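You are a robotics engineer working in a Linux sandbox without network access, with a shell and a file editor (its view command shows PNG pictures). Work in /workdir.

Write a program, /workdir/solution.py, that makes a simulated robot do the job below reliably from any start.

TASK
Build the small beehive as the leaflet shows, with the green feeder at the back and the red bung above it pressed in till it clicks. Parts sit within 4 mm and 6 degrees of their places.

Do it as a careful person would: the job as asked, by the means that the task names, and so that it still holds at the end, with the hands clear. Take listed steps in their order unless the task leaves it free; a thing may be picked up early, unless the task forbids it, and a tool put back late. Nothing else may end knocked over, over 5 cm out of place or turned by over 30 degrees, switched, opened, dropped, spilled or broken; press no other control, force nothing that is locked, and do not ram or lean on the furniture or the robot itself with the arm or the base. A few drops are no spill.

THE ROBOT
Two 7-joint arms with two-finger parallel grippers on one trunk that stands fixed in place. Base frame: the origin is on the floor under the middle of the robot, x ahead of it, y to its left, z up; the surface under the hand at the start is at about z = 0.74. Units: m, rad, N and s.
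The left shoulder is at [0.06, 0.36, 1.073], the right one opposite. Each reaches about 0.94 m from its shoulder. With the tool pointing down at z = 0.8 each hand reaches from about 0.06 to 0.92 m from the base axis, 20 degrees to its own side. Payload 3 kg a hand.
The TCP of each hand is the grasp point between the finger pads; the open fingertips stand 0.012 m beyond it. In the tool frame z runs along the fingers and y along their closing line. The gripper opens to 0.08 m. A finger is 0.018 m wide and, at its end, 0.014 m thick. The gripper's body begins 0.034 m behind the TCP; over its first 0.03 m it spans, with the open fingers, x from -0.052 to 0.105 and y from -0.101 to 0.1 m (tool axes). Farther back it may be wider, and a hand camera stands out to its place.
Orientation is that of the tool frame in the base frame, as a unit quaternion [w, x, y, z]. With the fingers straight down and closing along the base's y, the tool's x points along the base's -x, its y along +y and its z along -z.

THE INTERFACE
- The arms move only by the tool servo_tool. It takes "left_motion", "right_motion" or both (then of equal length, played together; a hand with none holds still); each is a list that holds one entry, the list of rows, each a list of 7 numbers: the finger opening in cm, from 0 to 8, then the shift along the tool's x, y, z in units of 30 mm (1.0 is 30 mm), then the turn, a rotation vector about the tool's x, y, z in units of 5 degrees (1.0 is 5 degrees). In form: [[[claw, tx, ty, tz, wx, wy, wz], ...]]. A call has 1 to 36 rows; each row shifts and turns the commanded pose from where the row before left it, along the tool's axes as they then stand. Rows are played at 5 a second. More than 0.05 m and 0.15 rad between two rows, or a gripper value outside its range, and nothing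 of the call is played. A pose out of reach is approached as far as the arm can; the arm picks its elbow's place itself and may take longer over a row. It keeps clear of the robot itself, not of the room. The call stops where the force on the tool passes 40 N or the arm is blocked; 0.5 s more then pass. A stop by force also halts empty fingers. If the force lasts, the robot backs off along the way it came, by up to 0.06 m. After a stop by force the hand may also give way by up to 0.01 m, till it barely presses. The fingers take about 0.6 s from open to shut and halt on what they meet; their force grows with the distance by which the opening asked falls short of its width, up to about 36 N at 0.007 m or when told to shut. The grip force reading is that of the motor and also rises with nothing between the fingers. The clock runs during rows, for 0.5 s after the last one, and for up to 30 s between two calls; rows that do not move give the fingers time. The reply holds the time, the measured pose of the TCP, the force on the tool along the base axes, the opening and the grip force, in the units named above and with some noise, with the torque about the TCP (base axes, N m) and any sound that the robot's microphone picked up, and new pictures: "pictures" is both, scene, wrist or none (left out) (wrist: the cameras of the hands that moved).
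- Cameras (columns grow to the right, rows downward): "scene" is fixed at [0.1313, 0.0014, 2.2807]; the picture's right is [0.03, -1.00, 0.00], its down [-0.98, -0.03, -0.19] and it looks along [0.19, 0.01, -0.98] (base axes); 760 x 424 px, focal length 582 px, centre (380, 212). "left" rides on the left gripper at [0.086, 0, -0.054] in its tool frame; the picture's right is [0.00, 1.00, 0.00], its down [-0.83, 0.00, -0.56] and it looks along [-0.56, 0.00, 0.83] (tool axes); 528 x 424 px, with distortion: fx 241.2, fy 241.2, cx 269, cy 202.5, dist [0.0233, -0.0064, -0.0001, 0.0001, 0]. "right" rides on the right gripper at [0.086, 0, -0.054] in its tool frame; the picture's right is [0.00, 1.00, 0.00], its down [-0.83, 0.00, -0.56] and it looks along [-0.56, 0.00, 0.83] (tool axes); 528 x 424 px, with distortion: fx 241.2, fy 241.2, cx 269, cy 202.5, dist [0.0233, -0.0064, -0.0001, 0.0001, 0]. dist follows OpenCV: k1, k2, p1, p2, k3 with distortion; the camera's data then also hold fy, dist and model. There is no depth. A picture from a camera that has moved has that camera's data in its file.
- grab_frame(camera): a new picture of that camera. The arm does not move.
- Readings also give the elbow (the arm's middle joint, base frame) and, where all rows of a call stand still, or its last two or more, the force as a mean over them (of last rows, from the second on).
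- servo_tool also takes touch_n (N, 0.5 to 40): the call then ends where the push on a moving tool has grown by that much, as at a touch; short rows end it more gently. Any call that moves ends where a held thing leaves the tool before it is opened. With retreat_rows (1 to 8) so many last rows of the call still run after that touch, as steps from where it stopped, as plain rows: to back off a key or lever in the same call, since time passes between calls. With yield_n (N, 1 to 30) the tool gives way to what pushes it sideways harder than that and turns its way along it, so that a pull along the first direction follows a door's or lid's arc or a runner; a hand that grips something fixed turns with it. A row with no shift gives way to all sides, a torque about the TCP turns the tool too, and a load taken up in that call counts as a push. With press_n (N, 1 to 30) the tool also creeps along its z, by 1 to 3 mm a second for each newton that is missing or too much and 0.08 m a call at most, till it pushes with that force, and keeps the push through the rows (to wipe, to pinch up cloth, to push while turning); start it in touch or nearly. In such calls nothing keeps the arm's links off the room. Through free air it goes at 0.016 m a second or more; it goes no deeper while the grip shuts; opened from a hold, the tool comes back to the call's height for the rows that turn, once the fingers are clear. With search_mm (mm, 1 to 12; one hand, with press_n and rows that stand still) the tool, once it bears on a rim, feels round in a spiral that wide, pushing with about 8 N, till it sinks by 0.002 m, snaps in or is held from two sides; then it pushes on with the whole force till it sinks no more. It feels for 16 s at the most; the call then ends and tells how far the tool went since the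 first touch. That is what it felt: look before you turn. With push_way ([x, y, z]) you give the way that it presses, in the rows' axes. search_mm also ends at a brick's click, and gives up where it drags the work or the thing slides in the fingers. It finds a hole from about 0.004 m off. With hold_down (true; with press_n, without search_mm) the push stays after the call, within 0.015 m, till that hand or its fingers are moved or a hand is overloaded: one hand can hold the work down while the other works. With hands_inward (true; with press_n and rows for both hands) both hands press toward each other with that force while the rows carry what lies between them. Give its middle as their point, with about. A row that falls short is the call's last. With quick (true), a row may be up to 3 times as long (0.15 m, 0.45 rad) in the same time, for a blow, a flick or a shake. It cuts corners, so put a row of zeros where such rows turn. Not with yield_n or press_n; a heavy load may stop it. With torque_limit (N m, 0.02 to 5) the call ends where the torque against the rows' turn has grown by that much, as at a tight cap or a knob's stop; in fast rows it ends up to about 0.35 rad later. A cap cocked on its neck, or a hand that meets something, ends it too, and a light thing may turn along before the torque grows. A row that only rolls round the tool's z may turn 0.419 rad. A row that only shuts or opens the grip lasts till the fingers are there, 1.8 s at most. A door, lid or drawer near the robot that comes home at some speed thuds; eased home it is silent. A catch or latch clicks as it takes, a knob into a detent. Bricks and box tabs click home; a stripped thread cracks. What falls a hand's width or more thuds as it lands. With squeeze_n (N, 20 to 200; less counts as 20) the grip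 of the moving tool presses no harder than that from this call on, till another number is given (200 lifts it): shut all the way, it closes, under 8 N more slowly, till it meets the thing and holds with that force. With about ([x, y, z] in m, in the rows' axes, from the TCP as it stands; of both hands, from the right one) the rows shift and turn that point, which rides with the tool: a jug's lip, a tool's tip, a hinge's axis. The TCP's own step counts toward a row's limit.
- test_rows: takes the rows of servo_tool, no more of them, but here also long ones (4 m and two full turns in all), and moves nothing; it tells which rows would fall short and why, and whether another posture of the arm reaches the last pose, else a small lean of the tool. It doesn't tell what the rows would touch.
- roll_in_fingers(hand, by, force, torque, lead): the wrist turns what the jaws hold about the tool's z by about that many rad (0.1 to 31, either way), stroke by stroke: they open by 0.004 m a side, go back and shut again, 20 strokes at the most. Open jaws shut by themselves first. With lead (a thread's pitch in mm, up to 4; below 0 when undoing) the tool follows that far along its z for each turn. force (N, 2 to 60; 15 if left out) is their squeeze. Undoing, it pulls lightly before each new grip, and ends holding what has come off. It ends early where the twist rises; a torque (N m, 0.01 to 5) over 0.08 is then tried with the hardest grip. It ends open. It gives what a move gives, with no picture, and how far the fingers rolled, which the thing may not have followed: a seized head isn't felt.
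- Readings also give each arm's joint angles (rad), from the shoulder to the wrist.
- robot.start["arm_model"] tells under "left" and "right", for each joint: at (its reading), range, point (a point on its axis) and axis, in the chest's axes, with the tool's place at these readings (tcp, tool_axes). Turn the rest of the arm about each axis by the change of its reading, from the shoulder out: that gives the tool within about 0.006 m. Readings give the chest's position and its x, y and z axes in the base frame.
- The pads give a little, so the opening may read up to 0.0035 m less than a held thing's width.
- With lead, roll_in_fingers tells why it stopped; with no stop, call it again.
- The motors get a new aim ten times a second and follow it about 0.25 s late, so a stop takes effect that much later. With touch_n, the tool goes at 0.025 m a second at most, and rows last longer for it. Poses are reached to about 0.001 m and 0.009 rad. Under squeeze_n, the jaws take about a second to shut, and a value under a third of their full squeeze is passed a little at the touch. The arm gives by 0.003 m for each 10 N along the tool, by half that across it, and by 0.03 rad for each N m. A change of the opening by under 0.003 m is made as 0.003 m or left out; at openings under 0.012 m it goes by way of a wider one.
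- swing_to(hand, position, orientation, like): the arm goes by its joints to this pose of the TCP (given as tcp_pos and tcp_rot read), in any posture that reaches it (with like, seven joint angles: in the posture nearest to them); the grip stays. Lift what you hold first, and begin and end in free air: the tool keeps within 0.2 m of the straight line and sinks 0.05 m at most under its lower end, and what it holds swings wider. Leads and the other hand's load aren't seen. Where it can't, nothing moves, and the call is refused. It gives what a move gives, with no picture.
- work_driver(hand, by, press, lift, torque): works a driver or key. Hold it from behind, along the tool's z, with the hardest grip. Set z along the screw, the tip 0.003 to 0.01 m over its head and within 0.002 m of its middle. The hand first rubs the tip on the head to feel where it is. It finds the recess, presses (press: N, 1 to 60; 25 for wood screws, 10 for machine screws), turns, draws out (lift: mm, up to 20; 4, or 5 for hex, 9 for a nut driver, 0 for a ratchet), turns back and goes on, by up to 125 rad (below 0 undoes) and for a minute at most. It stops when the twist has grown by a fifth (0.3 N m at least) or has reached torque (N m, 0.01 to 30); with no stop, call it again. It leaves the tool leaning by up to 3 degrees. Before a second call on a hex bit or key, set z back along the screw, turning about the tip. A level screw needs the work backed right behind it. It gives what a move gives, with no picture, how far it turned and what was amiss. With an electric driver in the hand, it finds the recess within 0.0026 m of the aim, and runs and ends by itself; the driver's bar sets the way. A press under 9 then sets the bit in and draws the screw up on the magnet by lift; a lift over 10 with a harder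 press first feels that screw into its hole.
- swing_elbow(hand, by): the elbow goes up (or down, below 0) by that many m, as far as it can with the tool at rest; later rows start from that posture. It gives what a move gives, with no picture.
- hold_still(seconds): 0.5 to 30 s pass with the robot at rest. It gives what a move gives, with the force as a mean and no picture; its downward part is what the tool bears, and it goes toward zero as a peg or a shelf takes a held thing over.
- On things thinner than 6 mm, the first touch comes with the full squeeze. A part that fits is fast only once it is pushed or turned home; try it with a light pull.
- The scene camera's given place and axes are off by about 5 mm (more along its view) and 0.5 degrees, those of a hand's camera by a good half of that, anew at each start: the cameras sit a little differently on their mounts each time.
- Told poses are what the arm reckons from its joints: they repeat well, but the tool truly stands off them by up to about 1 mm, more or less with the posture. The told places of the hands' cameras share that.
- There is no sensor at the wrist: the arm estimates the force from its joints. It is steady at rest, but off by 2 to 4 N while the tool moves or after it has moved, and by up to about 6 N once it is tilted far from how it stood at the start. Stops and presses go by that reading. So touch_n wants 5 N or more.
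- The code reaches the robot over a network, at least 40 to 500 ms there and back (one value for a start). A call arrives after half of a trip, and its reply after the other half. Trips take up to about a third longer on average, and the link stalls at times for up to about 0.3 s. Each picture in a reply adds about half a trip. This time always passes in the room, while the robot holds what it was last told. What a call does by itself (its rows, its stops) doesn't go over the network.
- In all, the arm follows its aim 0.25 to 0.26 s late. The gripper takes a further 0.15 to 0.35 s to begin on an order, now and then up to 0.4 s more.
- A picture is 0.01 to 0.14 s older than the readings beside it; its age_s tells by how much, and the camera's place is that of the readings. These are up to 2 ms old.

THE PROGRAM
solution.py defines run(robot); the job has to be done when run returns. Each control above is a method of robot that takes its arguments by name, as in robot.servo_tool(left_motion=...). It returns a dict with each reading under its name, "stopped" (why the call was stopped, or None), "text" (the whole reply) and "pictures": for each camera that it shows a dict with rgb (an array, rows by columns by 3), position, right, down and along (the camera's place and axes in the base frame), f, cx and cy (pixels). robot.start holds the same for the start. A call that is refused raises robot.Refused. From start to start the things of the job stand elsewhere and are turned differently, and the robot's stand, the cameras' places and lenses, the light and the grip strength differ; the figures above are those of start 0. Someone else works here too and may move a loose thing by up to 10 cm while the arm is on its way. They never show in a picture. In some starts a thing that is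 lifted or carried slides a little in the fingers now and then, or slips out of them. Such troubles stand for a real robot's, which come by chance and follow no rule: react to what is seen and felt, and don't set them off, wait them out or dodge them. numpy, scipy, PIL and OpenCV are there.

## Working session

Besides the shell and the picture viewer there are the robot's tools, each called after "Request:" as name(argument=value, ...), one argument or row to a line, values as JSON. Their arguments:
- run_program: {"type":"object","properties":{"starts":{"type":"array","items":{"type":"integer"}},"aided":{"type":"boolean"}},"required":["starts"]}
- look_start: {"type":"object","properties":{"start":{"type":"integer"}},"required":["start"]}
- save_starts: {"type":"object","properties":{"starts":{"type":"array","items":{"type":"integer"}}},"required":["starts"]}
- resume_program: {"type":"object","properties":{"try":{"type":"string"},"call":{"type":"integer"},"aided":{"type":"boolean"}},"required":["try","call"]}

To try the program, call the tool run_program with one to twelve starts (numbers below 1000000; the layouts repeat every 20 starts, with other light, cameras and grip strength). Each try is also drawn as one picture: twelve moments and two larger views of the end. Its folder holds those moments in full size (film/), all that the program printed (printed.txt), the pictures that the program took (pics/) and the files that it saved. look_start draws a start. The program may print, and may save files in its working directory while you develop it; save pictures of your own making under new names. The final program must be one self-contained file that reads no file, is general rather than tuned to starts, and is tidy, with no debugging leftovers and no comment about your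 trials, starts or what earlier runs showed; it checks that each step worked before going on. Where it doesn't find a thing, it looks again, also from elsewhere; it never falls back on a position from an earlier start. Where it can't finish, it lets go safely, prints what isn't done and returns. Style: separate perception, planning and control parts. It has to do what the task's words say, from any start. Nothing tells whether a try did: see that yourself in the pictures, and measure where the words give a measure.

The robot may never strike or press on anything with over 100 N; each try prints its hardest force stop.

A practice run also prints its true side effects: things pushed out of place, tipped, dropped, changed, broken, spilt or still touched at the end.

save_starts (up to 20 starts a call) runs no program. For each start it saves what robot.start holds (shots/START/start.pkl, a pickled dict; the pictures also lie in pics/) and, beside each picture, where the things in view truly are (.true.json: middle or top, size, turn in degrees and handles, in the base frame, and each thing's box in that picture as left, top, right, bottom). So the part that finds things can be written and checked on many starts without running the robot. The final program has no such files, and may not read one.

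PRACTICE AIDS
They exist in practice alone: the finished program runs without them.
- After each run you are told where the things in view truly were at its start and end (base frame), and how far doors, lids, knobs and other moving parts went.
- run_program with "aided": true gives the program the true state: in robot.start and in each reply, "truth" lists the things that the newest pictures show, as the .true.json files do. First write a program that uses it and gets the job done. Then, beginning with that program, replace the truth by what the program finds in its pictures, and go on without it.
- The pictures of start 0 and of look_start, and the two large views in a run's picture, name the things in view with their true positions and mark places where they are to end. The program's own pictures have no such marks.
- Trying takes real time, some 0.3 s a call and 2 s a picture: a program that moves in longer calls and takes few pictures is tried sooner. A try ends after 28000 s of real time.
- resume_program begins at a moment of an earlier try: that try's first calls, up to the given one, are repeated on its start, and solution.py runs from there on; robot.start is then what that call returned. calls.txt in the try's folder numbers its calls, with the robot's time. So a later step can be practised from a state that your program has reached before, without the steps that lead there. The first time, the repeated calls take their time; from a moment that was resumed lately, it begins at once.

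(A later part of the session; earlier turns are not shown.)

```bash
cd /workdir; cat dev/src/c_perception.py | sed -n 1,340p
```

```text
# ==========================================================================================
# Perception
# ==========================================================================================

# Red, green and blue of an upward face of each material, the table's being 1.
COLOURS = {"table": (1.00, 1.00, 1.00), "white": (0.95, 0.95, 0.95), "hole": (0.60, 0.53, 0.43),
           "blue": (0.57, 0.76, 0.98), "pine": (1.15, 1.01, 0.82), "brown": (0.75, 0.52, 0.36),
           "red": (1.12, 0.57, 0.43), "crimson": (1.00, 0.50, 0.52), "green": (0.32, 0.58, 0.40),
           "slate": (0.38, 0.47, 0.45), "yellow": (1.25, 1.08, 0.33), "wax": (1.00, 0.75, 0.25),
           "cork": (0.85, 0.62, 0.40), "trough": (0.06, 0.11, 0.075), "dark": (0.10, 0.10, 0.08),
           "robot": (np.nan,) * 3}
# Mixes of red, green and blue in which hue counts for more than brightness, as shadows come and go.
OPPONENT = np.array([[1, -1, 0], [0, -0.7, 0.7], [0.17, 0.17, 0.17]], np.float32)


def tint(colours):
    """Hue and its strength, whatever the brightness."""
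    return colours[..., :2] / np.maximum(colours[..., 2:], 0.02)


class Camera:
    """What is learnt about a hand's camera: how it sits on its mount, how it sees the table."""

    def __init__(self):
        self.mount = np.eye(4)
        self.white = None

    def balance(self, views):
        """Takes the table's colour to be the commonest bright hue in pictures of the table."""
        pixels = np.vstack([view.raw[:260:4, 100:430:4].reshape(-1, 3) for view in views])
        pixels = pixels[pixels[:, 1] > max(np.median(pixels[:, 1]), 1)]
        hues = pixels[:, ::2] / pixels[:, 1:2]
        counts, *bins = np.histogram2d(*hues.T, bins=40, range=[(0.9, 1.3), (0.7, 1.1)])
        commonest = np.unravel_index(cv2.GaussianBlur(counts, (0, 0), 1.5).argmax(), counts.shape)
        hue = [edges[index] + 0.005 for edges, index in zip(bins, commonest)]
        self.white = np.median(pixels[norm(hues - hue, axis=1) < 0.04], axis=0)

    def colours(self, materials, upward):
        """The colours to expect of faces whose normals have this upward part (NaN on the robot)."""
        plain = np.array([COLOURS[material] for material in materials]).reshape(-1, 3)
        shade = 0.55 + 0.45 * np.clip(upward, 0, 1)
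        return np.minimum(plain * shade[:, None], 253 / self.white) @ OPPONENT.T


class View:
    """One picture, freed of distortion, with the camera's pose and the hands at that moment."""

    def __init__(self, picture, camera, hands):
        """The first of the hands is the one that carries the camera."""
        self.camera, self.hands = camera, hands
        self.told = shift(*1000 * np.array(picture["position"]))
        axes = np.array([picture["right"], picture["down"], picture["along"]]).T
        self.told[:3, :3] = Rotation.from_matrix(axes).as_matrix()
        self.pose = self.told @ camera.mount
        self.lens = np.array([[picture["f"], 0, picture["cx"]],
                              [0, picture.get("fy", picture["f"]), picture["cy"]], [0, 0, 1]])
        self.size = picture["rgb"].shape[1::-1]
        maps = cv2.initUndistortRectifyMap(self.lens, np.array(picture.get("dist", [0.0] * 5)),
                                           None, self.lens, self.size, cv2.CV_32FC1)
        smooth = cv2.GaussianBlur(picture["rgb"].astype(np.float32), (0, 0), 0.7)
        self.raw = cv2.remap(smooth, *maps, cv2.INTER_CUBIC, borderMode=cv2.BORDER_REPLICATE)
        self._likeness = {}

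    def project(self, points):
        """The pixels and depths of points."""
        seen = apply(inv(self.pose), points) @ self.lens.T
        return seen[:, :2] / np.maximum(seen[:, 2:], 1e-3), seen[:, 2]

    def cast(self, things, pixels):
        rays = np.c_[pixels, np.ones(len(pixels))] @ inv(self.lens).T @ self.pose[:3, :3].T
        return cast([*self.hands, *things], self.pose[:3, 3], rays)

    @cached_property
    def opponent(self):
        return (self.raw / self.camera.white).astype(np.float32) @ OPPONENT.T

    @cached_property
    def unhidden(self):
        """1 where no hand is in the way."""
        columns, rows = np.meshgrid(*(np.arange(1.5, side, 4) for side in self.size))
        free = np.isinf(self.cast([], np.c_[columns.ravel(), rows.ravel()])[0])
        return cv2.resize(free.reshape(rows.shape).astype(np.float32), self.size)

    def likeness(self, material):
        """How much each pixel looks like an upward face of the material, from 0 to 1."""
        if material not in self._likeness:
            wanted = self.camera.colours([material], [1.0])[0]
            hue, strength = self.opponent[..., :2], norm(wanted[:2])
            misfit = (np.log(np.maximum(self.opponent[..., 2] / wanted[2], 0.01)) / 0.35) ** 2
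            if material == "table":
                misfit += (norm(hue, axis=2) / 0.025) ** 2
            else:
                along, across = hue @ wanted[:2] / strength, hue @ (wanted[1], -wanted[0]) / strength
                misfit += ((np.log(np.maximum(along / strength, 0.01)) / 0.4) ** 2
                           + (across / (0.012 + 0.12 * strength)) ** 2)
            self._likeness[material] = (np.exp(-misfit / 2) * self.unhidden).astype(np.float32)
        return self._likeness[material]


def top_templates(group, cell):
    """The group from above about its first thing's middle, as {(material, height): kernel}.

    A kernel is positive on the material and negative in a band round it.
    """
    middle, fine = group[0].middle, 3
    half = int(max(norm(t.middle - middle) + t.shape.radius for t in group) / cell) + 4
    side = 2 * half + 1
    steps = (np.arange(side * fine) - (side * fine - 1) / 2) * cell / fine
    xs, ys = np.meshgrid(steps, steps)
    height, material = from_above(group, xs.ravel() + middle[0], ys.ravel() + middle[1])
    height = np.maximum(height, 0).reshape(xs.shape).astype(np.float32)
    material = material.reshape(xs.shape)

    def grown(image, by):
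        return cv2.dilate(image, cv2.getStructuringElement(
            cv2.MORPH_ELLIPSE, (2 * int(by * fine / cell) + 1,) * 2))

    in_the_open = height > grown(height, 16) - 40
    names = [name for name in set(material[in_the_open]) - {"table", "hole", "trough", "dark"}
             if np.sum(in_the_open & (material == name)) * (cell / fine) ** 2 > 200]
    kernels = {}
    for name in names:
        inside = in_the_open & (material == name)
        spread = grown(height * inside, 9)
        band = (spread > 0) & (material != name)
        weights = (inside / inside.sum() - band / band.sum()) * fine ** 2 / len(names)
        levels = 6 * np.round(np.where(inside, height, spread) / 6)
        for level in np.unique(levels[inside]):
            kernels[name, level] = cv2.resize((weights * (levels == level)).astype(np.float32),
                                              (side, side), interpolation=cv2.INTER_AREA)
    return kernels


def layer(views, images, corner, cell, size):
    """A level map from the corner on: the mean of what the views' images hold for each place."""
    total, weight = 0.0, 0.3
    grid = shift(*corner) @ np.diag([cell, cell, 1.0, 1.0])
    for view, image in zip(views, images):
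        to_picture = view.lens @ (inv(view.pose) @ grid)[:3, [0, 1, 3]]
        ahead = np.add.outer(np.arange(size[1]) * to_picture[2, 1],
                             np.arange(size[0]) * to_picture[2, 0]) + to_picture[2, 2] > 0
        value, unhidden = (
            ahead * cv2.warpPerspective(each, to_picture, size,
                                        flags=cv2.INTER_LINEAR | cv2.WARP_INVERSE_MAP)
            for each in (image, view.unhidden))
        total, weight = total + value, weight + unhidden
    return (total / weight).astype(np.float32)


def search(group, views, area, count=3, cell=3.0):
    """The likeliest slides and turns of the group, with its middle in (x0, y0, x1, y1).

    Returns (score, motion) pairs, the best first.
    """
    kernels = top_templates(group, cell)
    side = len(next(iter(kernels.values())))
    corner = np.array(area[:2]) - side // 2 * cell
    size = tuple(int(extent / cell) + side for extent in np.subtract(area[2:], area[:2]))
    layers = {(material, level): layer(views, [view.likeness(material) for view in views],
                                       (*corner, level), cell, size) for material, level in kernels}
    period = group[0].shape.period if slant(group[0].pose) < 10 else 360
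    angles = np.arange(0, max(period, 1), min(15, np.degrees(5 / (side * cell / 2))))
    best, best_angle = -np.inf, 0.0
    for angle in angles:
        turning = cv2.getRotationMatrix2D((side // 2, side // 2), -angle, 1.0)
        score = sum(cv2.matchTemplate(layers[key], cv2.warpAffine(kernel, turning, (side, side)),
                                      cv2.TM_CCORR) for key, kernel in kernels.items())
        best_angle = np.where(score > best, angle, best_angle)
        best = np.maximum(score, best)
    found = []
    for _ in range(count):
        row, column = np.unravel_index(best.argmax(), best.shape)
        place = shift(area[0] + column * cell, area[1] + row * cell)
        found.append((best[row, column],
                      place @ turn(z=best_angle[row, column]) @ shift(*-group[0].middle[:2])))
        cv2.circle(best, (int(column), int(row)), int(20 / cell), -1.0, -1)
    return found


class Unexplained:
    """Where views show a shape's colours though the scene has no such colours there."""

    STEP = 2

    def __init__(self, shape, views, scene):
        self.shape, self.views = shape, views
        self.points, self.normals, materials = (each[:300] for each in shape.skin)
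        self.materials, self.kinds = np.unique(materials, return_inverse=True)
        self.depths, self.gains = zip(*(self._weigh(view, scene) for view in views))

    def _weigh(self, view, scene):
        """The scene's depth, and how much better each material explains a pixel than the scene."""
        seen = tint(view.opponent[::self.STEP, ::self.STEP])
        pixels = self.STEP * np.indices(seen.shape[:2])[::-1].reshape(2, -1).T
        depth, expected, _ = (each.reshape(seen.shape[:2]) for each in view.cast(scene, pixels))
        misfits = {}
        for material in {*expected.ravel(), *self.materials}:
            wanted = tint(view.camera.colours([material], [0.7]))[0]
            misfits[material] = np.minimum(norm(seen - wanted, axis=2) / (0.1 + norm(wanted) / 4), 2)
        as_it_is = sum(np.where(expected == name, misfit, 0) for name, misfit in misfits.items())
        gains = np.nan_to_num([as_it_is - misfits[material] for material in self.materials])
        gains[:, [0, -1]] = gains[:, :, [0, -1]] = 0
        return depth, gains.astype(np.float32)

    def spots(self, area, table, count=2, cell=6.0):
        """Places above the area (x0, y0, x1, y1) where all views agree on the boldest colour."""
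        boldness = norm(tint(self.views[0].camera.colours(self.materials, [0.7])), axis=1)
        boldest = np.argmax(boldness * np.bincount(self.kinds))
        images = [cv2.resize(np.maximum(gains[boldest], -0.5), view.size)
                  for view, gains in zip(self.views, self.gains)]
        size = tuple(int(extent / cell) + 1 for extent in np.subtract(area[2:], area[:2]))
        heights = table + np.arange(cell, 210, cell)
        votes = np.array([layer(self.views, images, (*area[:2], z), cell, size) for z in heights])
        votes = gaussian_filter(np.maximum(votes, 0) ** 3, self.shape.radius / cell / 3)
        places = np.array([*area[:2], heights[0]]) + cell * np.indices(votes.shape)[::-1].T
        votes = votes.T
        for _ in range(count):
            spot = places[np.unravel_index(votes.argmax(), votes.shape)]
            votes[norm(places - spot, axis=3) < self.shape.radius] = 0
            yield spot

    def explained(self, turns, middles):
        """How much the shape would explain at each of these turns and places of its middle."""
        total, points = 0.0, self.points - self.shape.middle
        for view, depths, gains in zip(self.views, self.depths, self.gains):
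            to_eye = np.einsum("pij,pi->pj", turns, view.pose[:3, 3] - middles)
            to_picture = view.lens @ view.pose[:3, :3].T @ turns
            seen = (points - to_eye[:, None]) @ to_picture.transpose(0, 2, 1)
            depth = np.maximum(seen[..., 2], 20)
            column, row = (np.clip(seen[..., axis] / depth / self.STEP + 0.5, 0, side - 1).astype(int)
                           for axis, side in enumerate(depths.shape[::-1]))
            facing = np.maximum(to_eye @ self.normals.T - np.sum(points * self.normals, axis=1), 0)
            total += np.sum(gains[self.kinds, row, column] * facing / depth
                            * (depth < depths[row, column] + 4), axis=1)
        return total

    def poses(self, spot, table, count=10):
        """Poses near the spot, turned any way, in which the shape explains most; the best first."""
        chance, radius = np.random.default_rng(0), self.shape.radius
        corners = self.shape.corners - self.shape.middle

        def best_of(turns, middles, rivals):
            middles[:, 2] = np.maximum(middles[:, 2], table - (turns[:, 2] @ corners.T).min(axis=1))
            scores = self.explained(turns, middles).reshape(-1, rivals)
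            best = scores.argmax(axis=1) + rivals * np.arange(len(scores))
            return turns[best], middles[best], scores.max(axis=1)

        turns = Rotation.from_quat(chance.normal(size=(300 * count, 4))).as_matrix()
        turns, middles, _ = best_of(turns, spot + chance.normal(0, radius / 5, (len(turns), 3)), 300)
        for spread in np.geomspace(0.3, 0.02, 40):
            steps = chance.normal(0, spread, (count, 40, 6))
            steps[:, 0] = 0
            steps = steps.reshape(-1, 6)
            turns, middles, scores = best_of(
                Rotation.from_rotvec(steps[:, 3:]).as_matrix() @ np.repeat(turns, 40, axis=0),
                np.repeat(middles, 40, axis=0) + steps[:, :3] * radius / 2, 40)
        poses = np.array([shift(*middle) for middle in middles])
        poses[:, :3, :3] = turns
        return [pose @ shift(*-self.shape.middle) for pose in poses[np.argsort(-scores)]]


# Points on a thing's edges (in its own frame) that a view should show. For each: the axis that
# the edge runs along, the direction across it in the picture, the steps in colour and in tint that
# way, whether it is near the camera, and how much wider to search for that.
Outline = namedtuple("Outline", "view thing points axis across step tint_step near zoom")


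def outline(view, thing, scene):
    points, ways = thing.shape.edge_points
    pixels, depth = view.project(apply(thing.pose, points))
    along = view.project(apply(thing.pose, points + ways))[0] - pixels
    length = norm(along, axis=1)
    thinned = np.arange(len(points)) * 0.618 % 1 < length / 2
    keep = np.flatnonzero((depth > 20) & thinned & (length * depth > 0.25 * view.lens[0, 0])
                          & np.all((pixels > 9) & (pixels < np.subtract(view.size, 10)), axis=1))
    keep = keep[view.cast(scene, pixels[keep])[0] > depth[keep] - 0.7]
    across = along[keep, ::-1] * (-1, 1) / length[keep, None]
    beside = pixels[keep] + across * np.array([-1.6, -0.05, 0.05, 1.6])[:, None, None]
    far, material, upward = view.cast(scene, beside.reshape(-1, 2))
    colours = view.camera.colours(material, upward).reshape(4, -1, 3)
    far, material, upward = (each.reshape(4, -1) for each in (np.minimum(far, 1e4), material, upward))
    step, wide_step = colours[2] - colours[1], colours[3] - colours[0]
    contrast = norm(step, axis=1)
    relief = (abs(far[2] - far[1]) > 2) | (abs(upward[2] - upward[1]) > 0.2)
    near = depth[keep] < 170
    use = np.where(near, (relief | (contrast > 0.09)) & np.isfinite(contrast)
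                   & (material[0] == material[1]) & (material[2] == material[3]),
                   (contrast > 0.09) & (norm(wide_step - step, axis=1) < 0.4 * contrast))
    return Outline(view, thing, *(each[use] for each in (
        points[keep], np.abs(ways[keep]).argmax(axis=1), across, step,
        tint(colours[2]) - tint(colours[1]), near, np.clip(150 / depth[keep], 1, 3))))


def pad_outline(view):
    """The plain edges of the rubber pads on the camera's own hand, opened wide."""
    ends = np.array([[(8.8, 43, 9.1), (8.8, 47.8, 9.1)], [(-8.8, 43.5, -5.9), (-8.8, 47, -5.9)],
                     [(8.8, 49.3, 7), (8.8, 49.3, -4)]])
    ends = np.vstack([ends, ends * (1, -1, 1)])
    points = np.linspace(ends[:, 0], ends[:, 1], 6, axis=1).reshape(-1, 3)
    hand, count = view.hands[0], len(points)
    first, last = (view.project(apply(hand.pose, ends[:, end]))[0] for end in (0, 1))
    across = (last - first)[:, ::-1] * (-1, 1) / norm(last - first, axis=1, keepdims=True)
    return Outline(view, hand, points, np.zeros(count, int), np.repeat(across, 6, axis=0),
                   np.zeros((count, 3)), np.zeros((count, 2)), np.ones(count, bool), np.ones(count))


def find_edges(line, reach):
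    """For each point of the outline, the pixel of the matching edge within reach (or NaN).

    From afar an edge must show the expected step in colour. Close up, the hand's shadow
    decides which side is the brighter, so there only the tint must not step the wrong way.
    """
    pixels, _ = line.view.project(apply(line.thing.pose, line.points))
    offsets = np.arange(-reach - 1, reach + 1.1, 0.5)
    across = line.across * line.zoom[:, None]
    profile = 0.0
    for aside in (-1.2, 0, 1.2):
        at = (pixels + aside * across[:, ::-1] * (1, -1))[:, None]
        at = (at + across[:, None] * offsets[:, None]).astype(np.float32)
        profile = profile + cv2.remap(line.view.opponent, at, None, cv2.INTER_CUBIC,
                                      borderMode=cv2.BORDER_REPLICATE) / 3
    slope, near = profile[:, 2:] - profile[:, :-2], line.near[:, None]
    size = np.where(near, 0.15, norm(line.step, axis=1, keepdims=True))
    rise = np.where(near, norm(slope, axis=2), np.einsum("ijk,ik->ij", slope, line.step) / size)
    before, here, after = rise[:, :-2], rise[:, 1:-1], rise[:, 2:]
    tinted = np.einsum("ijk,ik->ij", tint(profile[:, 4:]) - tint(profile[:, :-4]), line.tint_step)
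    agreement = np.where(near, tinted >= 0.1 * np.sum(line.tint_step ** 2, axis=1)[:, None] - 1e-3,
                         here / (norm(slope[:, 1:-1], axis=2) + 1e-9))
    peak = (here >= before) & (here > after) & (here > 0.006 + 0.045 * size) & (agreement > 0.5)
    offsets = offsets[2:-2]
    merit = (peak * np.sqrt(np.clip(here / size, 0, 0.3)) * agreement ** 2
             * np.exp(-(offsets / reach) ** 2))
    chosen = np.arange(len(pixels)), merit.argmax(axis=1)
    bend = np.minimum(before[chosen] - 2 * here[chosen] + after[chosen], -1e-9)
    distance = offsets[chosen[1]] + 0.25 * (before[chosen] - after[chosen]) / bend
    return pixels + across * np.where(merit[chosen] > 0, distance, np.nan)[:, None]
```

```bash
cd /workdir; cat dev/src/c_perception.py | sed -n 341,700p
```

```text
class Freedom:
    """Things or views that may move together, about their frames, by about so much."""

    def __init__(self, movers, frames, leeway):
        self.frames = dict(zip(movers, frames))
        self.leeway = np.array(leeway, float)
        self.used = np.zeros(6)

    def move(self, step):
        self.used += step
        for mover, frame in self.frames.items():
            mover.pose = frame @ motion(step) @ inv(frame) @ mover.pose


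def together(group, leeway, frame=None):
    return Freedom(group, [group[0].pose if frame is None else frame] * len(group), leeway)


def each_alike(views, mm, degrees):
    return Freedom(views, [view.pose for view in views], [mm] * 3 + [degrees] * 3)


def edge_equations(line, edges, freedoms):
    """How far the outline lies off the edges found, and how that changes with the freedoms."""
    view, seen = line.view, ~np.isnan(edges[:, 0])
    points = apply(line.thing.pose, line.points[seen])
    across = line.across[seen] / line.zoom[seen, None]
    pixels, depth = view.project(points)
    gradient = np.c_[across, -np.sum(across * pixels, axis=1)] @ view.lens / depth[:, None]
    gradient = gradient @ view.pose[:3, :3].T
    slopes = np.zeros((len(points), len(freedoms), 6))
    for index, freedom in enumerate(freedoms):
        for mover, sign in ((line.thing, 1), (view, -1)):
            if mover in freedom.frames:
                frame = freedom.frames[mover]
                local = gradient @ frame[:3, :3]
                slopes[:, index] += sign * np.c_[
                    local, np.radians(np.cross(apply(inv(frame), points), local))]
    return np.sum(across * (pixels - edges[seen]), axis=1), slopes.reshape(-1, 6 * len(freedoms))


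def outlines(things, views, scene):
    lines = (outline(view, thing, scene) for view, thing in product(views, things))
    return [line for line in lines if len(line.points)]


def align(lines, freedoms, reach):
    """Uses the freedoms to lay the outlines on the edges within reach of them."""
    stiffness = np.concatenate([freedom.leeway for freedom in freedoms]) ** -2
    for _ in range(2):
        edges = [find_edges(line, reach) for line in lines]
        for tolerance in (reach / 2, reach / 3, reach / 5):
            matrix = np.diag(stiffness)
            pull = stiffness * np.concatenate([freedom.used for freedom in freedoms])
            for line, found in zip(lines, edges):
                miss, slopes = edge_equations(line, found, freedoms)
                weighted = slopes.T / (1 + (miss / tolerance) ** 2) / (1 + (reach / 8) ** 2)
                matrix += weighted @ slopes
                pull += weighted @ miss
            for freedom, step in zip(freedoms, np.linalg.solve(matrix, -pull).reshape(-1, 6)):
                freedom.move(step)


def fit(scene, views, freedoms, reaches=(8, 4, 2.5)):
    """Aligns all things of the scene that have a freedom, from coarse to fine."""
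    things = [thing for thing in scene if any(thing in freedom.frames for freedom in freedoms)]
    for reach in reaches:
        align(outlines(things, views, scene), freedoms, reach)


def support(lines):
    """The share of the outlines that the pictures show where they should be.

    Short edges count for more than their length, so that a slide along the long ones shows.
    """
    shown, expected = 0.0, 1.5
    for line in lines:
        pixels, _ = line.view.project(apply(line.thing.pose, line.points))
        miss = norm(find_edges(line, 3) - pixels, axis=1)
        weights = np.bincount(line.axis)[line.axis] ** -0.5
        shown += weights[miss < line.zoom].sum()
        expected += weights.sum()
    return shown / expected


def best_guess(group, guesses, movers, refine, head_start=0.02):
    """Refines the group from each guess (a motion) and leaves the movers as the best one did.

    `refine` returns the support that it reached. The first guess is the expected one: another
    must beat it by the head start.
    """
    start = best = [mover.pose for mover in movers]
    best_support, to_beat = 0.0, -1.0
    for number, guess in enumerate(guesses):
        for mover, pose in zip(movers, start):
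            mover.pose = guess @ pose if mover in group else pose
        shown = refine()
        if shown > to_beat:
            best_support, best = shown, [mover.pose for mover in movers]
            to_beat = shown + (0.01 if number else head_start)
        if to_beat > 0.97:
            break
    for mover, pose in zip(movers, best):
        mover.pose = pose
    return best_support


def about(frame, step):
    """The step, given in the frame's axes, as a motion in the base frame."""
    return frame @ step @ inv(frame)


class World:
    """What is believed about the table and the things on it, and how pictures correct that."""

    AREA = (200.0, -620.0, 1020.0, 760.0)
    FOUND = 0.5

    def __init__(self):
        self.table = 740.0
        self.table_outline = None
        self.things = []

    def group(self, thing):
        """Everything that slides with the thing, the one that stands on the table first."""
        root = thing.carrier or thing
        return [root] + [other for other in self.things if other.carrier is root]

    def discover(self, groups, views):
        """Finds the groups anywhere on the table and, with them, how the cameras are mounted.

        Returns the things that the pictures do not bear out.
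        """
        for group in groups:
            _, move = search(group, views, self.AREA, count=1)[0]
            for thing in group:
                thing.pose = move @ thing.pose
        self.things = [thing for group in groups for thing in group]
        self.calibrate(views)
        self.trace_table(views)
        return [group[0] for group in groups
                if not self.locate(group[0], views, None, either_way=True)
                and not self.locate(group[0], views, 2000, either_way=True)]

    def calibrate(self, views):
        """Fits the cameras' mounts to the things far off and to the hands' own pads close by."""
        mounts = {view.camera: each_alike([v for v in views if v.camera is view.camera], 3, 0.3)
                  for view in views}
        height = together(self.things, (0.01, 0.01, 1.5, 0.01, 0.01, 0.01), shift(550, 0, 740))
        freedoms = [height, *mounts.values(),
                    *(together([view, view.hands[0]], [0.6] * 3 + [0.05] * 3) for view in views),
                    *(self.sliding(thing) for thing in self.things if not thing.carrier)]
        fit(self.things, views, freedoms, reaches=(8, 4))
        for reach in (5, 3, 2.5):
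            align(outlines(self.things, views, self.things) + [pad_outline(view) for view in views],
                  freedoms, reach)
        self.table += height.used[2]
        for camera, freedom in mounts.items():
            camera.mount = camera.mount @ motion(freedom.used)

    def trace_table(self, views, cell=5.0):
        """Outlines the table: the hull of its largest patch of colour and of the things on it."""
        corner = np.array(self.AREA[:2])
        size = tuple(int(extent / cell) for extent in self.AREA[2:] - corner)
        images = [view.likeness("table") for view in views]
        bare = (layer(views, images, (*corner, self.table), cell, size) > 0.35).astype(np.uint8)
        _, patches = cv2.connectedComponents(cv2.morphologyEx(bare, cv2.MORPH_OPEN, np.ones((7, 7))))
        places = [thing.middle[:2] for thing in self.things]
        for number in range(1, patches.max() + 1):
            cells = corner + cell * np.argwhere(patches == number)[:, ::-1]
            if min(norm(cells - thing.middle[:2], axis=1).min() - thing.shape.radius
                   for thing in self.things) < 30:
                places += list(cells)
        self.table_outline = cv2.convexHull(np.array(places, np.float32))

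    def on_table(self, points):
        """The share of the points that lie over the table."""
        return np.mean([cv2.pointPolygonTest(self.table_outline, (x, y), False) >= 0
                        for x, y in points[:, :2].tolist()])

    def shove(self, root, pose):
        """Notes that a thing, with all that sits in it, has come to this pose."""
        move = pose @ inv(root.pose)
        for thing in self.group(root):
            thing.pose = move @ thing.pose

    def sliding(self, thing):
        """The freedom of the thing's group to slide and turn on the table."""
        group = self.group(thing)
        spin = 10 if group[0].shape.period or slant(group[0].pose) > 10 else 0.01
        return together(group, (20, 20, 0.4, 0.15, 0.15, spin), shift(*group[0].middle))

    def play(self, thing):
        """The freedoms of the thing's group on the table and of its members in their seats."""
        return [self.sliding(thing),
                *(together([rider], (0.5, 0.5, 0.2, 0.2, 0.2, 0.3), shift(*rider.middle))
                  for rider in self.group(thing)[1:])]

    def levelled(self, pose):
        """The pose standing flat on the table."""
        return shift(*pose[:2, 3], self.table) @ turn(z=bearing(pose[:2, 0]))

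    def _area(self, thing, radius):
        return np.clip(np.add.outer([-radius, radius], thing.middle[:2]),
                       self.AREA[:2], self.AREA[2:]).ravel()

    def locate(self, thing, views, radius, either_way=False):
        """Corrects the place of the thing's group, searching that far round; True if it is seen."""
        group = self.group(thing)
        root, before = group[0], [t.pose for t in group]
        guesses = [np.eye(4)]
        if radius:
            found = search(group, views, self._area(root, radius))
            guesses += [move for score, move in found if score > 0.05]
        if root.shape.period == 360 and slant(root.pose) < 10:
            half_turn = about(shift(*root.middle), turn(z=180))
            guesses += [move @ half_turn for move in guesses[0 if either_way else 1:]]
        guesses = self._distinct(root, guesses)
        shown = self._best_fit(group, guesses, views, lambda: self.play(thing))
        if shown < self.FOUND:
            for member, pose in zip(group, before):
                member.pose = pose
        return shown >= self.FOUND

    def support(self, things, views):
        return support(outlines(things, views, self.things))

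    def _best_fit(self, group, guesses, views, freedoms, head_start=0.02):
        def refine():
            fit(self.things, views, freedoms())
            return self.support(group, views)

        return best_guess(group, guesses, self.things, refine, head_start)

    @staticmethod
    def _distinct(root, guesses):
        """The guesses turned, where the shape allows it, as little as possible; no two alike."""
        kept = []
        for guess in guesses:
            same = [guess @ about(root.pose, symmetry) for symmetry in root.shape.symmetries()]
            guess = max(same, key=lambda move: np.trace(move[:3, :3]))
            steps = [offset(other @ root.pose, guess @ root.pose) for other in kept]
            if all(norm(step[:3]) > 6 or (root.shape.period and norm(step[3:]) > 5) for step in steps):
                kept.append(guess)
        return kept

    def measure_hive(self, floor, views):
        """Fits the hive afresh to close views, each but the first of which may be a little off.

        Returns its support; if that is poor, the hive is left as it was.
        """
        group = self.group(floor)
        before = [thing.pose for thing in group]
        self.shove(floor, self.levelled(floor.pose))
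        for part in group[1:]:
            part.pose = part.home if part.seated else part.pose
        fit(self.things, views, [*self.play(floor), *(each_alike([v], 1.2, 0.2) for v in views[1:])],
            reaches=(5, 2.5, 2.5))
        shown = self.support(group, views)
        if shown < self.FOUND:
            for thing, pose in zip(group, before):
                thing.pose = pose
        return shown

    def has_moved(self, thing, view):
        """Whether a view from afar shows the thing's group well off its believed place."""
        group = self.group(thing)
        before = [member.pose for member in group]
        moved = not self.locate(thing, [view], None) or norm(offset(before[0], group[0].pose)) > 5
        for member, pose in zip(group, before):
            member.pose = pose
        return moved

    def measure_grip(self, part, tool, views):
        """Fits the held part, which may have slid or turned in the fingers; returns its support."""
        def refine():
            freedom = together([part], leeway, tool)
            for reach in (4, 2.5):
                align(lines, [freedom], reach)
            return support(lines)

        guesses = [shift(z=-slide) for slide in (0, 3, 5, 7, 9)]
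        leeway = (0.5, 0.3, 0.5, 0.3, 0.3, 0.01)
        if part.shape.period:
            slips = [*product((3, -3, 6, -6), (0, 5), [0]), *product((0, 3, -3), [0], (4, -4, 9, -9))]
            guesses += [about(tool, shift(x, 0, z) @ turn(y=angle)) for x, z, angle in slips]
            leeway = (LEE, 0.3, LEE, 1.0, LEE, 0.5)
        lines = outlines([part], views, self.things)
        return best_guess([part], guesses, [part], refine, head_start=HEAD)

    def measure_landed(self, part, views, seats, others=()):
        """Fits a part that should lie in or hang above one of the seats, or else at other poses.

        Returns its support.
        """
        hang_ups = [(0, 0, 0), (6, 0, 0), (13, 0, 0), (20, 0, 0), (5, 0, 5), (5, 0, -5), (4, 3, 0),
                    (4, -3, 0), (10, 0, 9), (10, 0, -9)]
        poses = [seat @ about(shift(*part.shape.middle), motion((0, 0, z, x, y, 0)))
                 for seat, (z, x, y) in product(seats, hang_ups)]
        return self._best_fit([part], [pose @ inv(part.pose) for pose in [*poses, *others]], views,
                              lambda: [together([part], [2] * 6, shift(*part.middle))], 0.1)

    def locate_fallen(self, part, views, radius, seats):
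        """Finds a part that may be in one of the seats or lie any way round; True if it is seen."""
        before, others = part.pose, []
        clues = Unexplained(part.shape, views, [thing for thing in self.things if thing is not part])
        for spot in clues.spots(self._area(part, radius), self.table):
            poses = clues.poses(spot, self.table)
            others += poses[:5] + [poses[0] @ about(shift(*part.shape.middle), turn(*rotation))
                                   for rotation in ((90, 0, 0), (-90, 0, 0), *180 * np.eye(3))]
        shown = self.measure_landed(part, views, seats, others)
        if shown < self.FOUND:
            part.pose = before
        elif norm(offset(part.pose, self.levelled(part.pose))) < 4:
            part.pose = self.levelled(part.pose)
        return shown >= self.FOUND
LEE,HEAD=1.0,0.08
```

```bash
cd /workdir; cat dev/src/d_planning.py
```

```text
# ==========================================================================================
# Planning
# ==========================================================================================

DOWN = turn(y=180)


def tool_pose(position, heading, pitch=0.0):
    """Fingers down, the camera behind them as seen along the heading; pitch lifts them ahead."""
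    return shift(*position) @ turn(z=heading) @ turn(y=-pitch) @ DOWN


def viewpoint(target, distance, heading, pitch):
    """The tool pose at which the hand's camera looks at the target from that far."""
    return tool_pose(target, heading, pitch) @ shift(-86 + 0.56 * distance, 0, 54 - 0.83 * distance)


class Reach:
    """What one arm can reach with its elbow up."""

    def __init__(self, side, start):
        self.sign = 1 if side == "left" else -1
        self.shoulder = 1000 * np.add(start["chest position"], start["arm_model"][side]["point"][0])

    def _split(self, pose):
        """Position, lean from straight down and heading, counted as the last joint gets there."""
        axis = np.cross([0, 0, -1], pose[:3, 2])
        lean = axis / max(norm(axis), 1e-9) * (180 - slant(pose))
        heading = bearing((turn(*-lean) @ pose)[:3, 1]) - 90
        neutral = self._neutral_heading(pose)
        return np.r_[pose[:3, 3], lean, neutral + wrap(heading - neutral)]

    def _neutral_heading(self, pose):
        return bearing(self._flange(pose) - self.shoulder) - 45 * self.sign

    @staticmethod
    def _flange(pose):
        return pose[:3, 3] - 210 * pose[:3, 2]

    def line(self, start, goal, stride):
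        """Poses along the straight way, turning the way round that the last joint allows."""
        first, step = self._split(start), self._split(goal) - self._split(start)
        count = 1 + int(max(norm(step[:3]) / stride, (norm(step[3:6]) + abs(step[6])) / 7.5))
        return [motion(at[:6]) @ turn(z=at[6]) @ DOWN
                for at in first + np.outer(np.arange(1, count + 1) / count, step)]

    def strain(self, pose):
        """0 for a comfortable pose, more near the limits of the elbow or last joint, inf beyond."""
        outward = self._flange(pose) - self.shoulder
        across = outward - pose[:3, 2] * (outward @ pose[:3, 2])
        stretch = norm(outward - 88 * across / norm(across))
        twist = abs(self._split(pose)[6] - self._neutral_heading(pose))
        return (squeeze(stretch - 228, 30) + squeeze(704 - stretch, 30) + squeeze(150 - twist, 30)
                + twist / 500 + max(0, -self.sign * pose[1, 3]) / 200)

    def column_strain(self, pose, height):
        """The worst strain on the way straight up from the pose."""
        return max(self.strain(raised(pose, rise)) for rise in np.linspace(0, height, 4))


def squeeze(room, comfortable):
    """The cost of having less room than is comfortable."""
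    return np.inf if room < 0 else 2 * max(0.0, 1 - room / comfortable)


class Grip:
    """A tool pose in a part's frame, with the fingers' reading on the part and opening round it."""

    def __init__(self, cost, pose, width, opening):
        self.cost, self.pose, self.width, self.opening = cost, pose, width, opening


def top_grips(width, opening, spots, headings, pitches=(0, 12, -12, 24, -24)):
    """Grips from above at spots (x, y, height of the fingertips, cost)."""
    def pose(x, y, tips, heading, pitch):
        angle = np.radians(pitch)
        return tool_pose((x, y, tips + 12 * np.cos(angle) + 9 * abs(np.sin(angle))), heading, pitch)

    return [Grip(cost, pose(x, y, tips, heading, pitch), width, opening)
            for (x, y, tips, cost), heading, pitch in product(spots, headings, pitches)]


def pinches(width, points, frames):
    """Grips from all round at the points, closing along the y axis of one of the frames."""
    return [Grip(back / 8, shift(*point) @ frame @ turn(y=angle) @ turn(z=flip) @ shift(z=-back),
                 width, width + 14) for point, frame, angle, flip, back
            in product(points, frames, range(0, 360, 15), (0, 180), (0, 3.5, 6.5))]


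# How a part is handled: its grips when upright and when it has fallen over, how far above its seat
# it can first touch the hive and where the fit gets snug, how far it may slide home once let go,
# and whether it hides the hive from the hand's camera.
Handling = namedtuple("Handling", "grips pinches entry snug fall hides",
                      defaults=((), 0, 0, 0, False))

ALONG_X, ALONG_Y, ALL_ROUND = (0, 180), (90, -90), range(0, 360, 15)
ACROSS_X, ACROSS_Y, ACROSS_Z = [turn(z=90)], [np.eye(4)], [turn(x=90)]
ACROSS_ANY = [turn(z=angle) for angle in range(0, 180, 15)]

ENTRANCE = Handling(
    top_grips(13.2, 26, [(x, 0, 2.5, abs(x) / 30) for x in (0, 13, -13, 26, -26, 38, -38, 57, -57)],
              ALONG_X, (0, 12, -12, 24, -24, -36, -45)),
    pinches(13.2, [(x, 0, 7.7) for x in (30, -30, 52, -52)], ACROSS_Y)
    + pinches(14.6, [(x, 0, 7.7) for x in (30, -30, 52, -52)], ACROSS_Z), entry=27, snug=27)
BODY = Handling(
    top_grips(13.5, 34, [(s * 64.5, 0, z, (z - 83) / 20) for s in SIDES for z in (83, 90)], ALONG_Y)
    + top_grips(13.5, 34, [(0, s * 94, z, (z - 70) / 20) for s in SIDES for z in (83, 90)], ALONG_X),
    entry=11, snug=11, hides=True)
FRAME = Handling(
    top_grips(14, 20, [(x, 0, 73, abs(x) / 30) for x in (0, 25, -25)]
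              + [(x, 0, 81, 3) for x in (0, 40, -40)], ALONG_X),
    pinches(9.5, [(s * 63.5, 0, 81) for s in SIDES], ACROSS_Z)
    + pinches(13, [(-46, 0, 40), (46, 0, 40), (-46, 0, 6), (46, 0, 6), (0, 0, 6), (-56, 0, 80),
                   (56, 0, 80)], ACROSS_Y), entry=96, snug=24, fall=20)
BOARD = Handling(top_grips(13.5, 32, [(0, 0, 7.5, 0)], ALONG_Y), entry=8, snug=8, hides=True)
CAGE = Handling(top_grips(22.5, 40, [(0, 0, 43, 0)], ALL_ROUND),
                pinches(12.5, [(0, 0, 22)], ACROSS_ANY), entry=41, snug=41)
BUNG = Handling(top_grips(26.5, 42, [(0, 0, 8.5, 0)], ALL_ROUND),
                pinches(26.5, [(0, 0, 16)], ACROSS_ANY), entry=6, snug=6)
ROOF = Handling(top_grips(15.8, 34, [(0, 0, 69, 0)], ALONG_Y), entry=15, snug=15, hides=True)
STAND = Handling(top_grips(13.5, 32, [(s * 64.5, y, 72, abs(y) / 40)
                                      for s in SIDES for y in (0, 87, -87)], ALONG_Y))


class Part(Thing):
    """A thing that can be handled. If it belongs in the hive, it has a seat in a receiver."""

    def __init__(self, name, shape, pose, handling, receiver=None, seat=None, carrier=None):
        super().__init__(name, shape, pose, carrier)
        self.handling, self.receiver, self.seat = handling, receiver, seat
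        self.seated = False
        self.failed_grips = []
        self.rests = []

    @property
    def home(self):
        return self.receiver.pose @ self.seat

    def is_over_home(self, aside, proud):
        """Whether it is turned as at home, with its top and every corner off by less than that."""
        top = np.r_[self.shape.middle[:2], self.shape.high[2]]
        period = self.shape.period
        twist = wrap(offset(self.home, self.pose)[5] * 360 / period) * period / 360 if period else 0
        return (norm((apply(self.pose, top) - apply(self.home, top))[:2]) < aside
                and np.max(self.heights - apply(self.home, self.shape.corners)[:, 2]) < proud
                and abs(twist) < 5 and slant(self.pose) < 20)


def cloud_of(things):
    return np.vstack([apply(thing.pose, thing.shape.cloud) for thing in things])


def clearance(tool, opening, cloud):
    """How far the hand stays from the points; all but the fingers must keep 3 mm more."""
    x0, x1, y0, y1, _, z1 = hand_boxes(opening).T
    x, y, z = (cloud @ tool[:3, :3] - tool[:3, 3] @ tool[:3, :3]).T
    near = (abs(x - 28) < 95) & (abs(y) < 115) & (z < np.where(abs(x) < 20, 23, -20))
    x, y, z = x[near, None], y[near, None], z[near, None]
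    gaps = np.maximum(0, [np.maximum(x0 - x, x - x1), np.maximum(y0 - y, y - y1), z - z1])
    return np.min(norm(gaps, axis=0) - 3 * (z1 < -30), initial=11)


def lowest_point(tool, opening):
    boxes = hand_boxes(opening).reshape(-1, 3, 2)
    return tool[2, 3] + (boxes * tool[2, :3, None]).min(axis=2).sum(axis=1).min()


def lean_cost(tool):
    """The cost of not pointing the fingers straight down."""
    lean = 180 - slant(tool)
    return lean / 40 if lean < 50 else np.inf


Grasp = namedtuple("Grasp", "cost side grip")
# A way to seat a held part: in which of its symmetric poses, and how far short of home to let go.
Placing = namedtuple("Placing", "cost symmetry short")
# Where a held part is offered to the other hand, and how that takes it.
Handover = namedtuple("Handover", "cost pose grasp")
Slide = namedtuple("Slide", "part grasp way")


def cheapest(options):
    return min((option for option in options if option.cost < np.inf),
               key=lambda option: option.cost, default=None)


class Planner:
    """Chooses arms, grips and ways from what the world model holds."""

    HANDOVER_OPENING = 18

    def __init__(self, reaches, world):
        self.reaches, self.world = reaches, world

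    def _cloud_near(self, place, without):
        cloud = cloud_of([thing for thing in self.world.things if thing not in without])
        return cloud[norm(cloud[:, :2] - place[:2], axis=1) < 400]

    def holds(self, part, grips):
        """All ways to take hold of the part where it is by these grips, the easiest first."""
        own, others, found = cloud_of([part]), self._cloud_near(part.middle, [part]), []
        for grip in grips:
            tool = part.pose @ grip.pose
            cost = grip.cost + lean_cost(tool)
            if (cost == np.inf or lowest_point(tool, grip.opening) < self.world.table + 1
                    or clearance(tool, grip.opening, own) < 0.5):
                continue
            cost += squeeze(clearance(tool, grip.opening, others) - 1, 9)
            for side, reach in self.reaches.items():
                total = (cost + reach.column_strain(tool, 130)
                         + 2 * part.failed_grips.count((side, grip)))
                if total < np.inf:
                    found.append(Grasp(total, side, grip))
        return sorted(found, key=lambda grasp: grasp.cost)

    def placing(self, side, part, grip):
        """The best way to seat the part, held by that grip; None if there is none."""
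        handling, found = part.handling, []
        if lean_cost(part.home @ grip.pose) == np.inf:
            return None
        cloud = self._cloud_near(part.home[:3, 3], [part])
        for symmetry in part.shape.symmetries():
            tool = part.home @ symmetry @ grip.pose
            cost = lean_cost(tool) + self.reaches[side].column_strain(tool, handling.entry + 40)
            for short in range(handling.fall + 1 if cost < np.inf else 0):
                room = clearance(raised(tool, short), grip.opening, cloud) - 1
                if room >= 0:
                    found.append(Placing(cost + squeeze(room, 9), symmetry, short))
                    break
        return cheapest(found)

    def grasp(self, part):
        """The best arm and grip for both taking the part and seating it; None if there is none."""
        def options(grips):
            for grasp in self.holds(part, grips):
                if then := (self.placing(grasp.side, part, grasp.grip) or slant(part.pose) > 20
                            and self.handover(grasp.side, part, grasp.grip)):
                    yield grasp._replace(cost=grasp.cost + then.cost)

        return (cheapest(islice(options(part.handling.grips), 10)) or slant(part.pose) > 20
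                and cheapest(islice(options(part.handling.pinches), 6)) or None)

    def handover(self, side, part, grip):
        """How the other hand can take over the part, upright, from that grip; None if it can't."""
        def hand(held):
            return apply(held.pose, hand_shape(round(held.width + self.HANDOVER_OPENING)).cloud)

        def options():
            for taking in sorted(part.handling.grips, key=lambda g: g.cost + lean_cost(g.pose)):
                if not -0.3 < grip.pose[:3, 2] @ taking.pose[:3, 2] < 0.8:
                    continue
                room = min(clearance(taking.pose, taking.width + self.HANDOVER_OPENING, giver),
                           clearance(grip.pose, grip.opening, hand(taking))) - 2
                if room >= 0 and (placing := self.placing(other, part, taking)):
                    cost, pose = self._meeting({side: grip, other: taking})
                    yield Handover(2 + cost + taking.cost + placing.cost + squeeze(room, 6), pose,
                                   Grasp(0, other, taking))

        giver, other = hand(grip), "left" if side == "right" else "right"
        return cheapest(islice(options(), 8))

    def _meeting(self, grips):
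        """(strain, pose of a part) at which the two hands, holding it so, point down and inward."""
        left, right = (grips[side].pose[:3] for side in ("left", "right"))
        leftward, up = right[:, 2] - left[:, 2], -right[:, 2] - left[:, 2]
        axes = np.array([np.cross(leftward, up), leftward, up])
        level = np.eye(4)
        level[:3, :3] = axes / norm(axes, axis=1, keepdims=True)
        centred = level @ shift(*-(left[:, 3] + right[:, 3]) / 2)
        poses = [shift(x, 0, self.world.table + 300) @ turn(z=heading) @ centred
                 for x, heading in product((480, 420, 540), (0, 20, -20, 40, -40))]
        strains = [sum(self.reaches[side].strain(pose @ grip.pose @ shift(z=-back)) / 2
                       for side, grip in grips.items() for back in (0, 110)) for pose in poses]
        return min(strains), poses[np.argmin(strains)]

    def pressing(self, part):
        """The arm and tool pose that lay the closed fingertips on the part's top, at home."""
        top = apply(part.home, np.array([0, 0, part.shape.high[2]]))
        tools = [tool_pose(top, heading, pitch) @ shift(z=-12)
                 for heading, pitch in product(ALL_ROUND, (0, 8, -8))]
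        return min(product(self.reaches, tools), key=lambda choice: (
            5 * lean_cost(choice[1]) + self.reaches[choice[0]].column_strain(choice[1], 130)))

    def slides(self, part, goals):
        """For those goals that allow it, a way to slide the part there over the table."""
        holds = self.holds(part, part.handling.grips)
        cloud = self._cloud_near(part.middle, self.world.group(part))
        for goal in goals if holds else ():
            step = offset(part.pose, goal)
            way = [part.pose @ motion(step * share) for share in np.linspace(0.125, 1, 8)]
            if not all(self._fits(part.shape, pose, cloud) for pose in way):
                continue
            for grasp in holds[:12]:
                if all(clearance(tool, grasp.grip.opening, cloud) >= 1
                       and self.reaches[grasp.side].column_strain(tool, 130) < np.inf
                       for tool in way @ grasp.grip.pose):
                    yield Slide(part, grasp, way)
                    break

    def _fits(self, shape, pose, cloud):
        """Whether the shape would stand on the table there, clear of the points."""
        local = apply(inv(pose), cloud)[:, :2]
        inside = np.all((local > shape.low[:2] - 5) & (local < shape.high[:2] + 5), axis=1)
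        return not inside.any() and self.world.on_table(apply(pose, shape.cloud[::7])) > 0.85

    def room_for(self, part):
        """A slide of the part, or else of a neighbour, after which it can be taken; or None."""
        movable = [thing for thing in self.world.things if isinstance(thing, Part)
                   and not thing.carrier and norm(thing.middle - part.middle) < 250]
        for thing in sorted(movable, key=lambda thing: norm(thing.middle - part.middle)):
            turns = (0, 30, -30, 60, -60) if thing is part else (0,)
            goals = [shift(*distance * turn(z=angle)[:2, 0]) @ about(thing.pose, turn(z=by)) @ thing.pose
                     for distance, by, angle
                     in product((40, 65, 90, 120), turns, range(0, 360, 30))]
            for slide in self.slides(thing, goals):
                group = self.world.group(thing)
                before = [member.pose for member in group]
                self.world.shove(thing, slide.way[-1])
                useful = any(self.placing(grasp.side, part, grasp.grip)
                             for grasp in self.holds(part, part.handling.grips)[:4]
                             if slant(grasp.grip.pose) > 160 and grasp.cost < 2.5)
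                for member, pose in zip(group, before):
                    member.pose = pose
                if useful:
                    return slide
        return None

    def viewpoint(self, side, target, distance, pitch, heading):
        """A comfortable pose for looking at the target, as near to that heading as may be."""
        poses = [(abs(by) / 40 + (distance - far) / 30 + abs(lean - pitch) / 15,
                  viewpoint(target, far, heading + by, lean))
                 for by, far, lean in product(range(-180, 180, 15), (distance, 0.85 * distance),
                                              (pitch, pitch - 15, pitch + 15))]
        return min(poses, key=lambda pose: pose[0] + self.reaches[side].strain(pose[1]))[1]


def kit(table):
    """The loose things in groups, not yet in their places, and the parts in the leaflet's order."""
    rest = shift(z=table)
    floor, stand = Thing("floor", floor_shape(), rest), Part("frame stand", stand_shape(), rest, STAND)
    entrance = Part("entrance block", entrance_shape(), rest, ENTRANCE, floor, shift(0, -94, 28))
    body = Part("body", body_shape(), rest, BODY, floor, shift(z=44))
    frames = [Part("comb frame" if source else "feeder", comb_shape() if source else feeder_shape(),
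                   rest @ shift(0, source * SLOT_PITCH, 10.2), FRAME, body,
                   shift(0, slot * SLOT_PITCH, 17.3), carrier=stand)
              for source, slot in ((0, 2), (2, 1), (1, 0), (-1, -1), (-2, -2))]
    board = Part("crown board", board_shape(), rest, BOARD, body, shift(z=105.3))
    bung = Part("bung", bung_shape(), rest, BUNG, board, shift(*FEED_HOLE, -0.4))
    cage = Part("queen cage", cage_shape(), rest, CAGE, board, shift(*CAGE_HOLE, -34.9))
    roof = Part("roof", roof_shape(), rest, ROOF, body, shift(z=99))
    groups = [[floor], [body], [stand, *frames], [roof], [board], [entrance], [cage], [bung],
              [Thing("cage block", block_shape(), rest)]]
    return groups, [entrance, body, *frames, board, bung, cage, roof]
```

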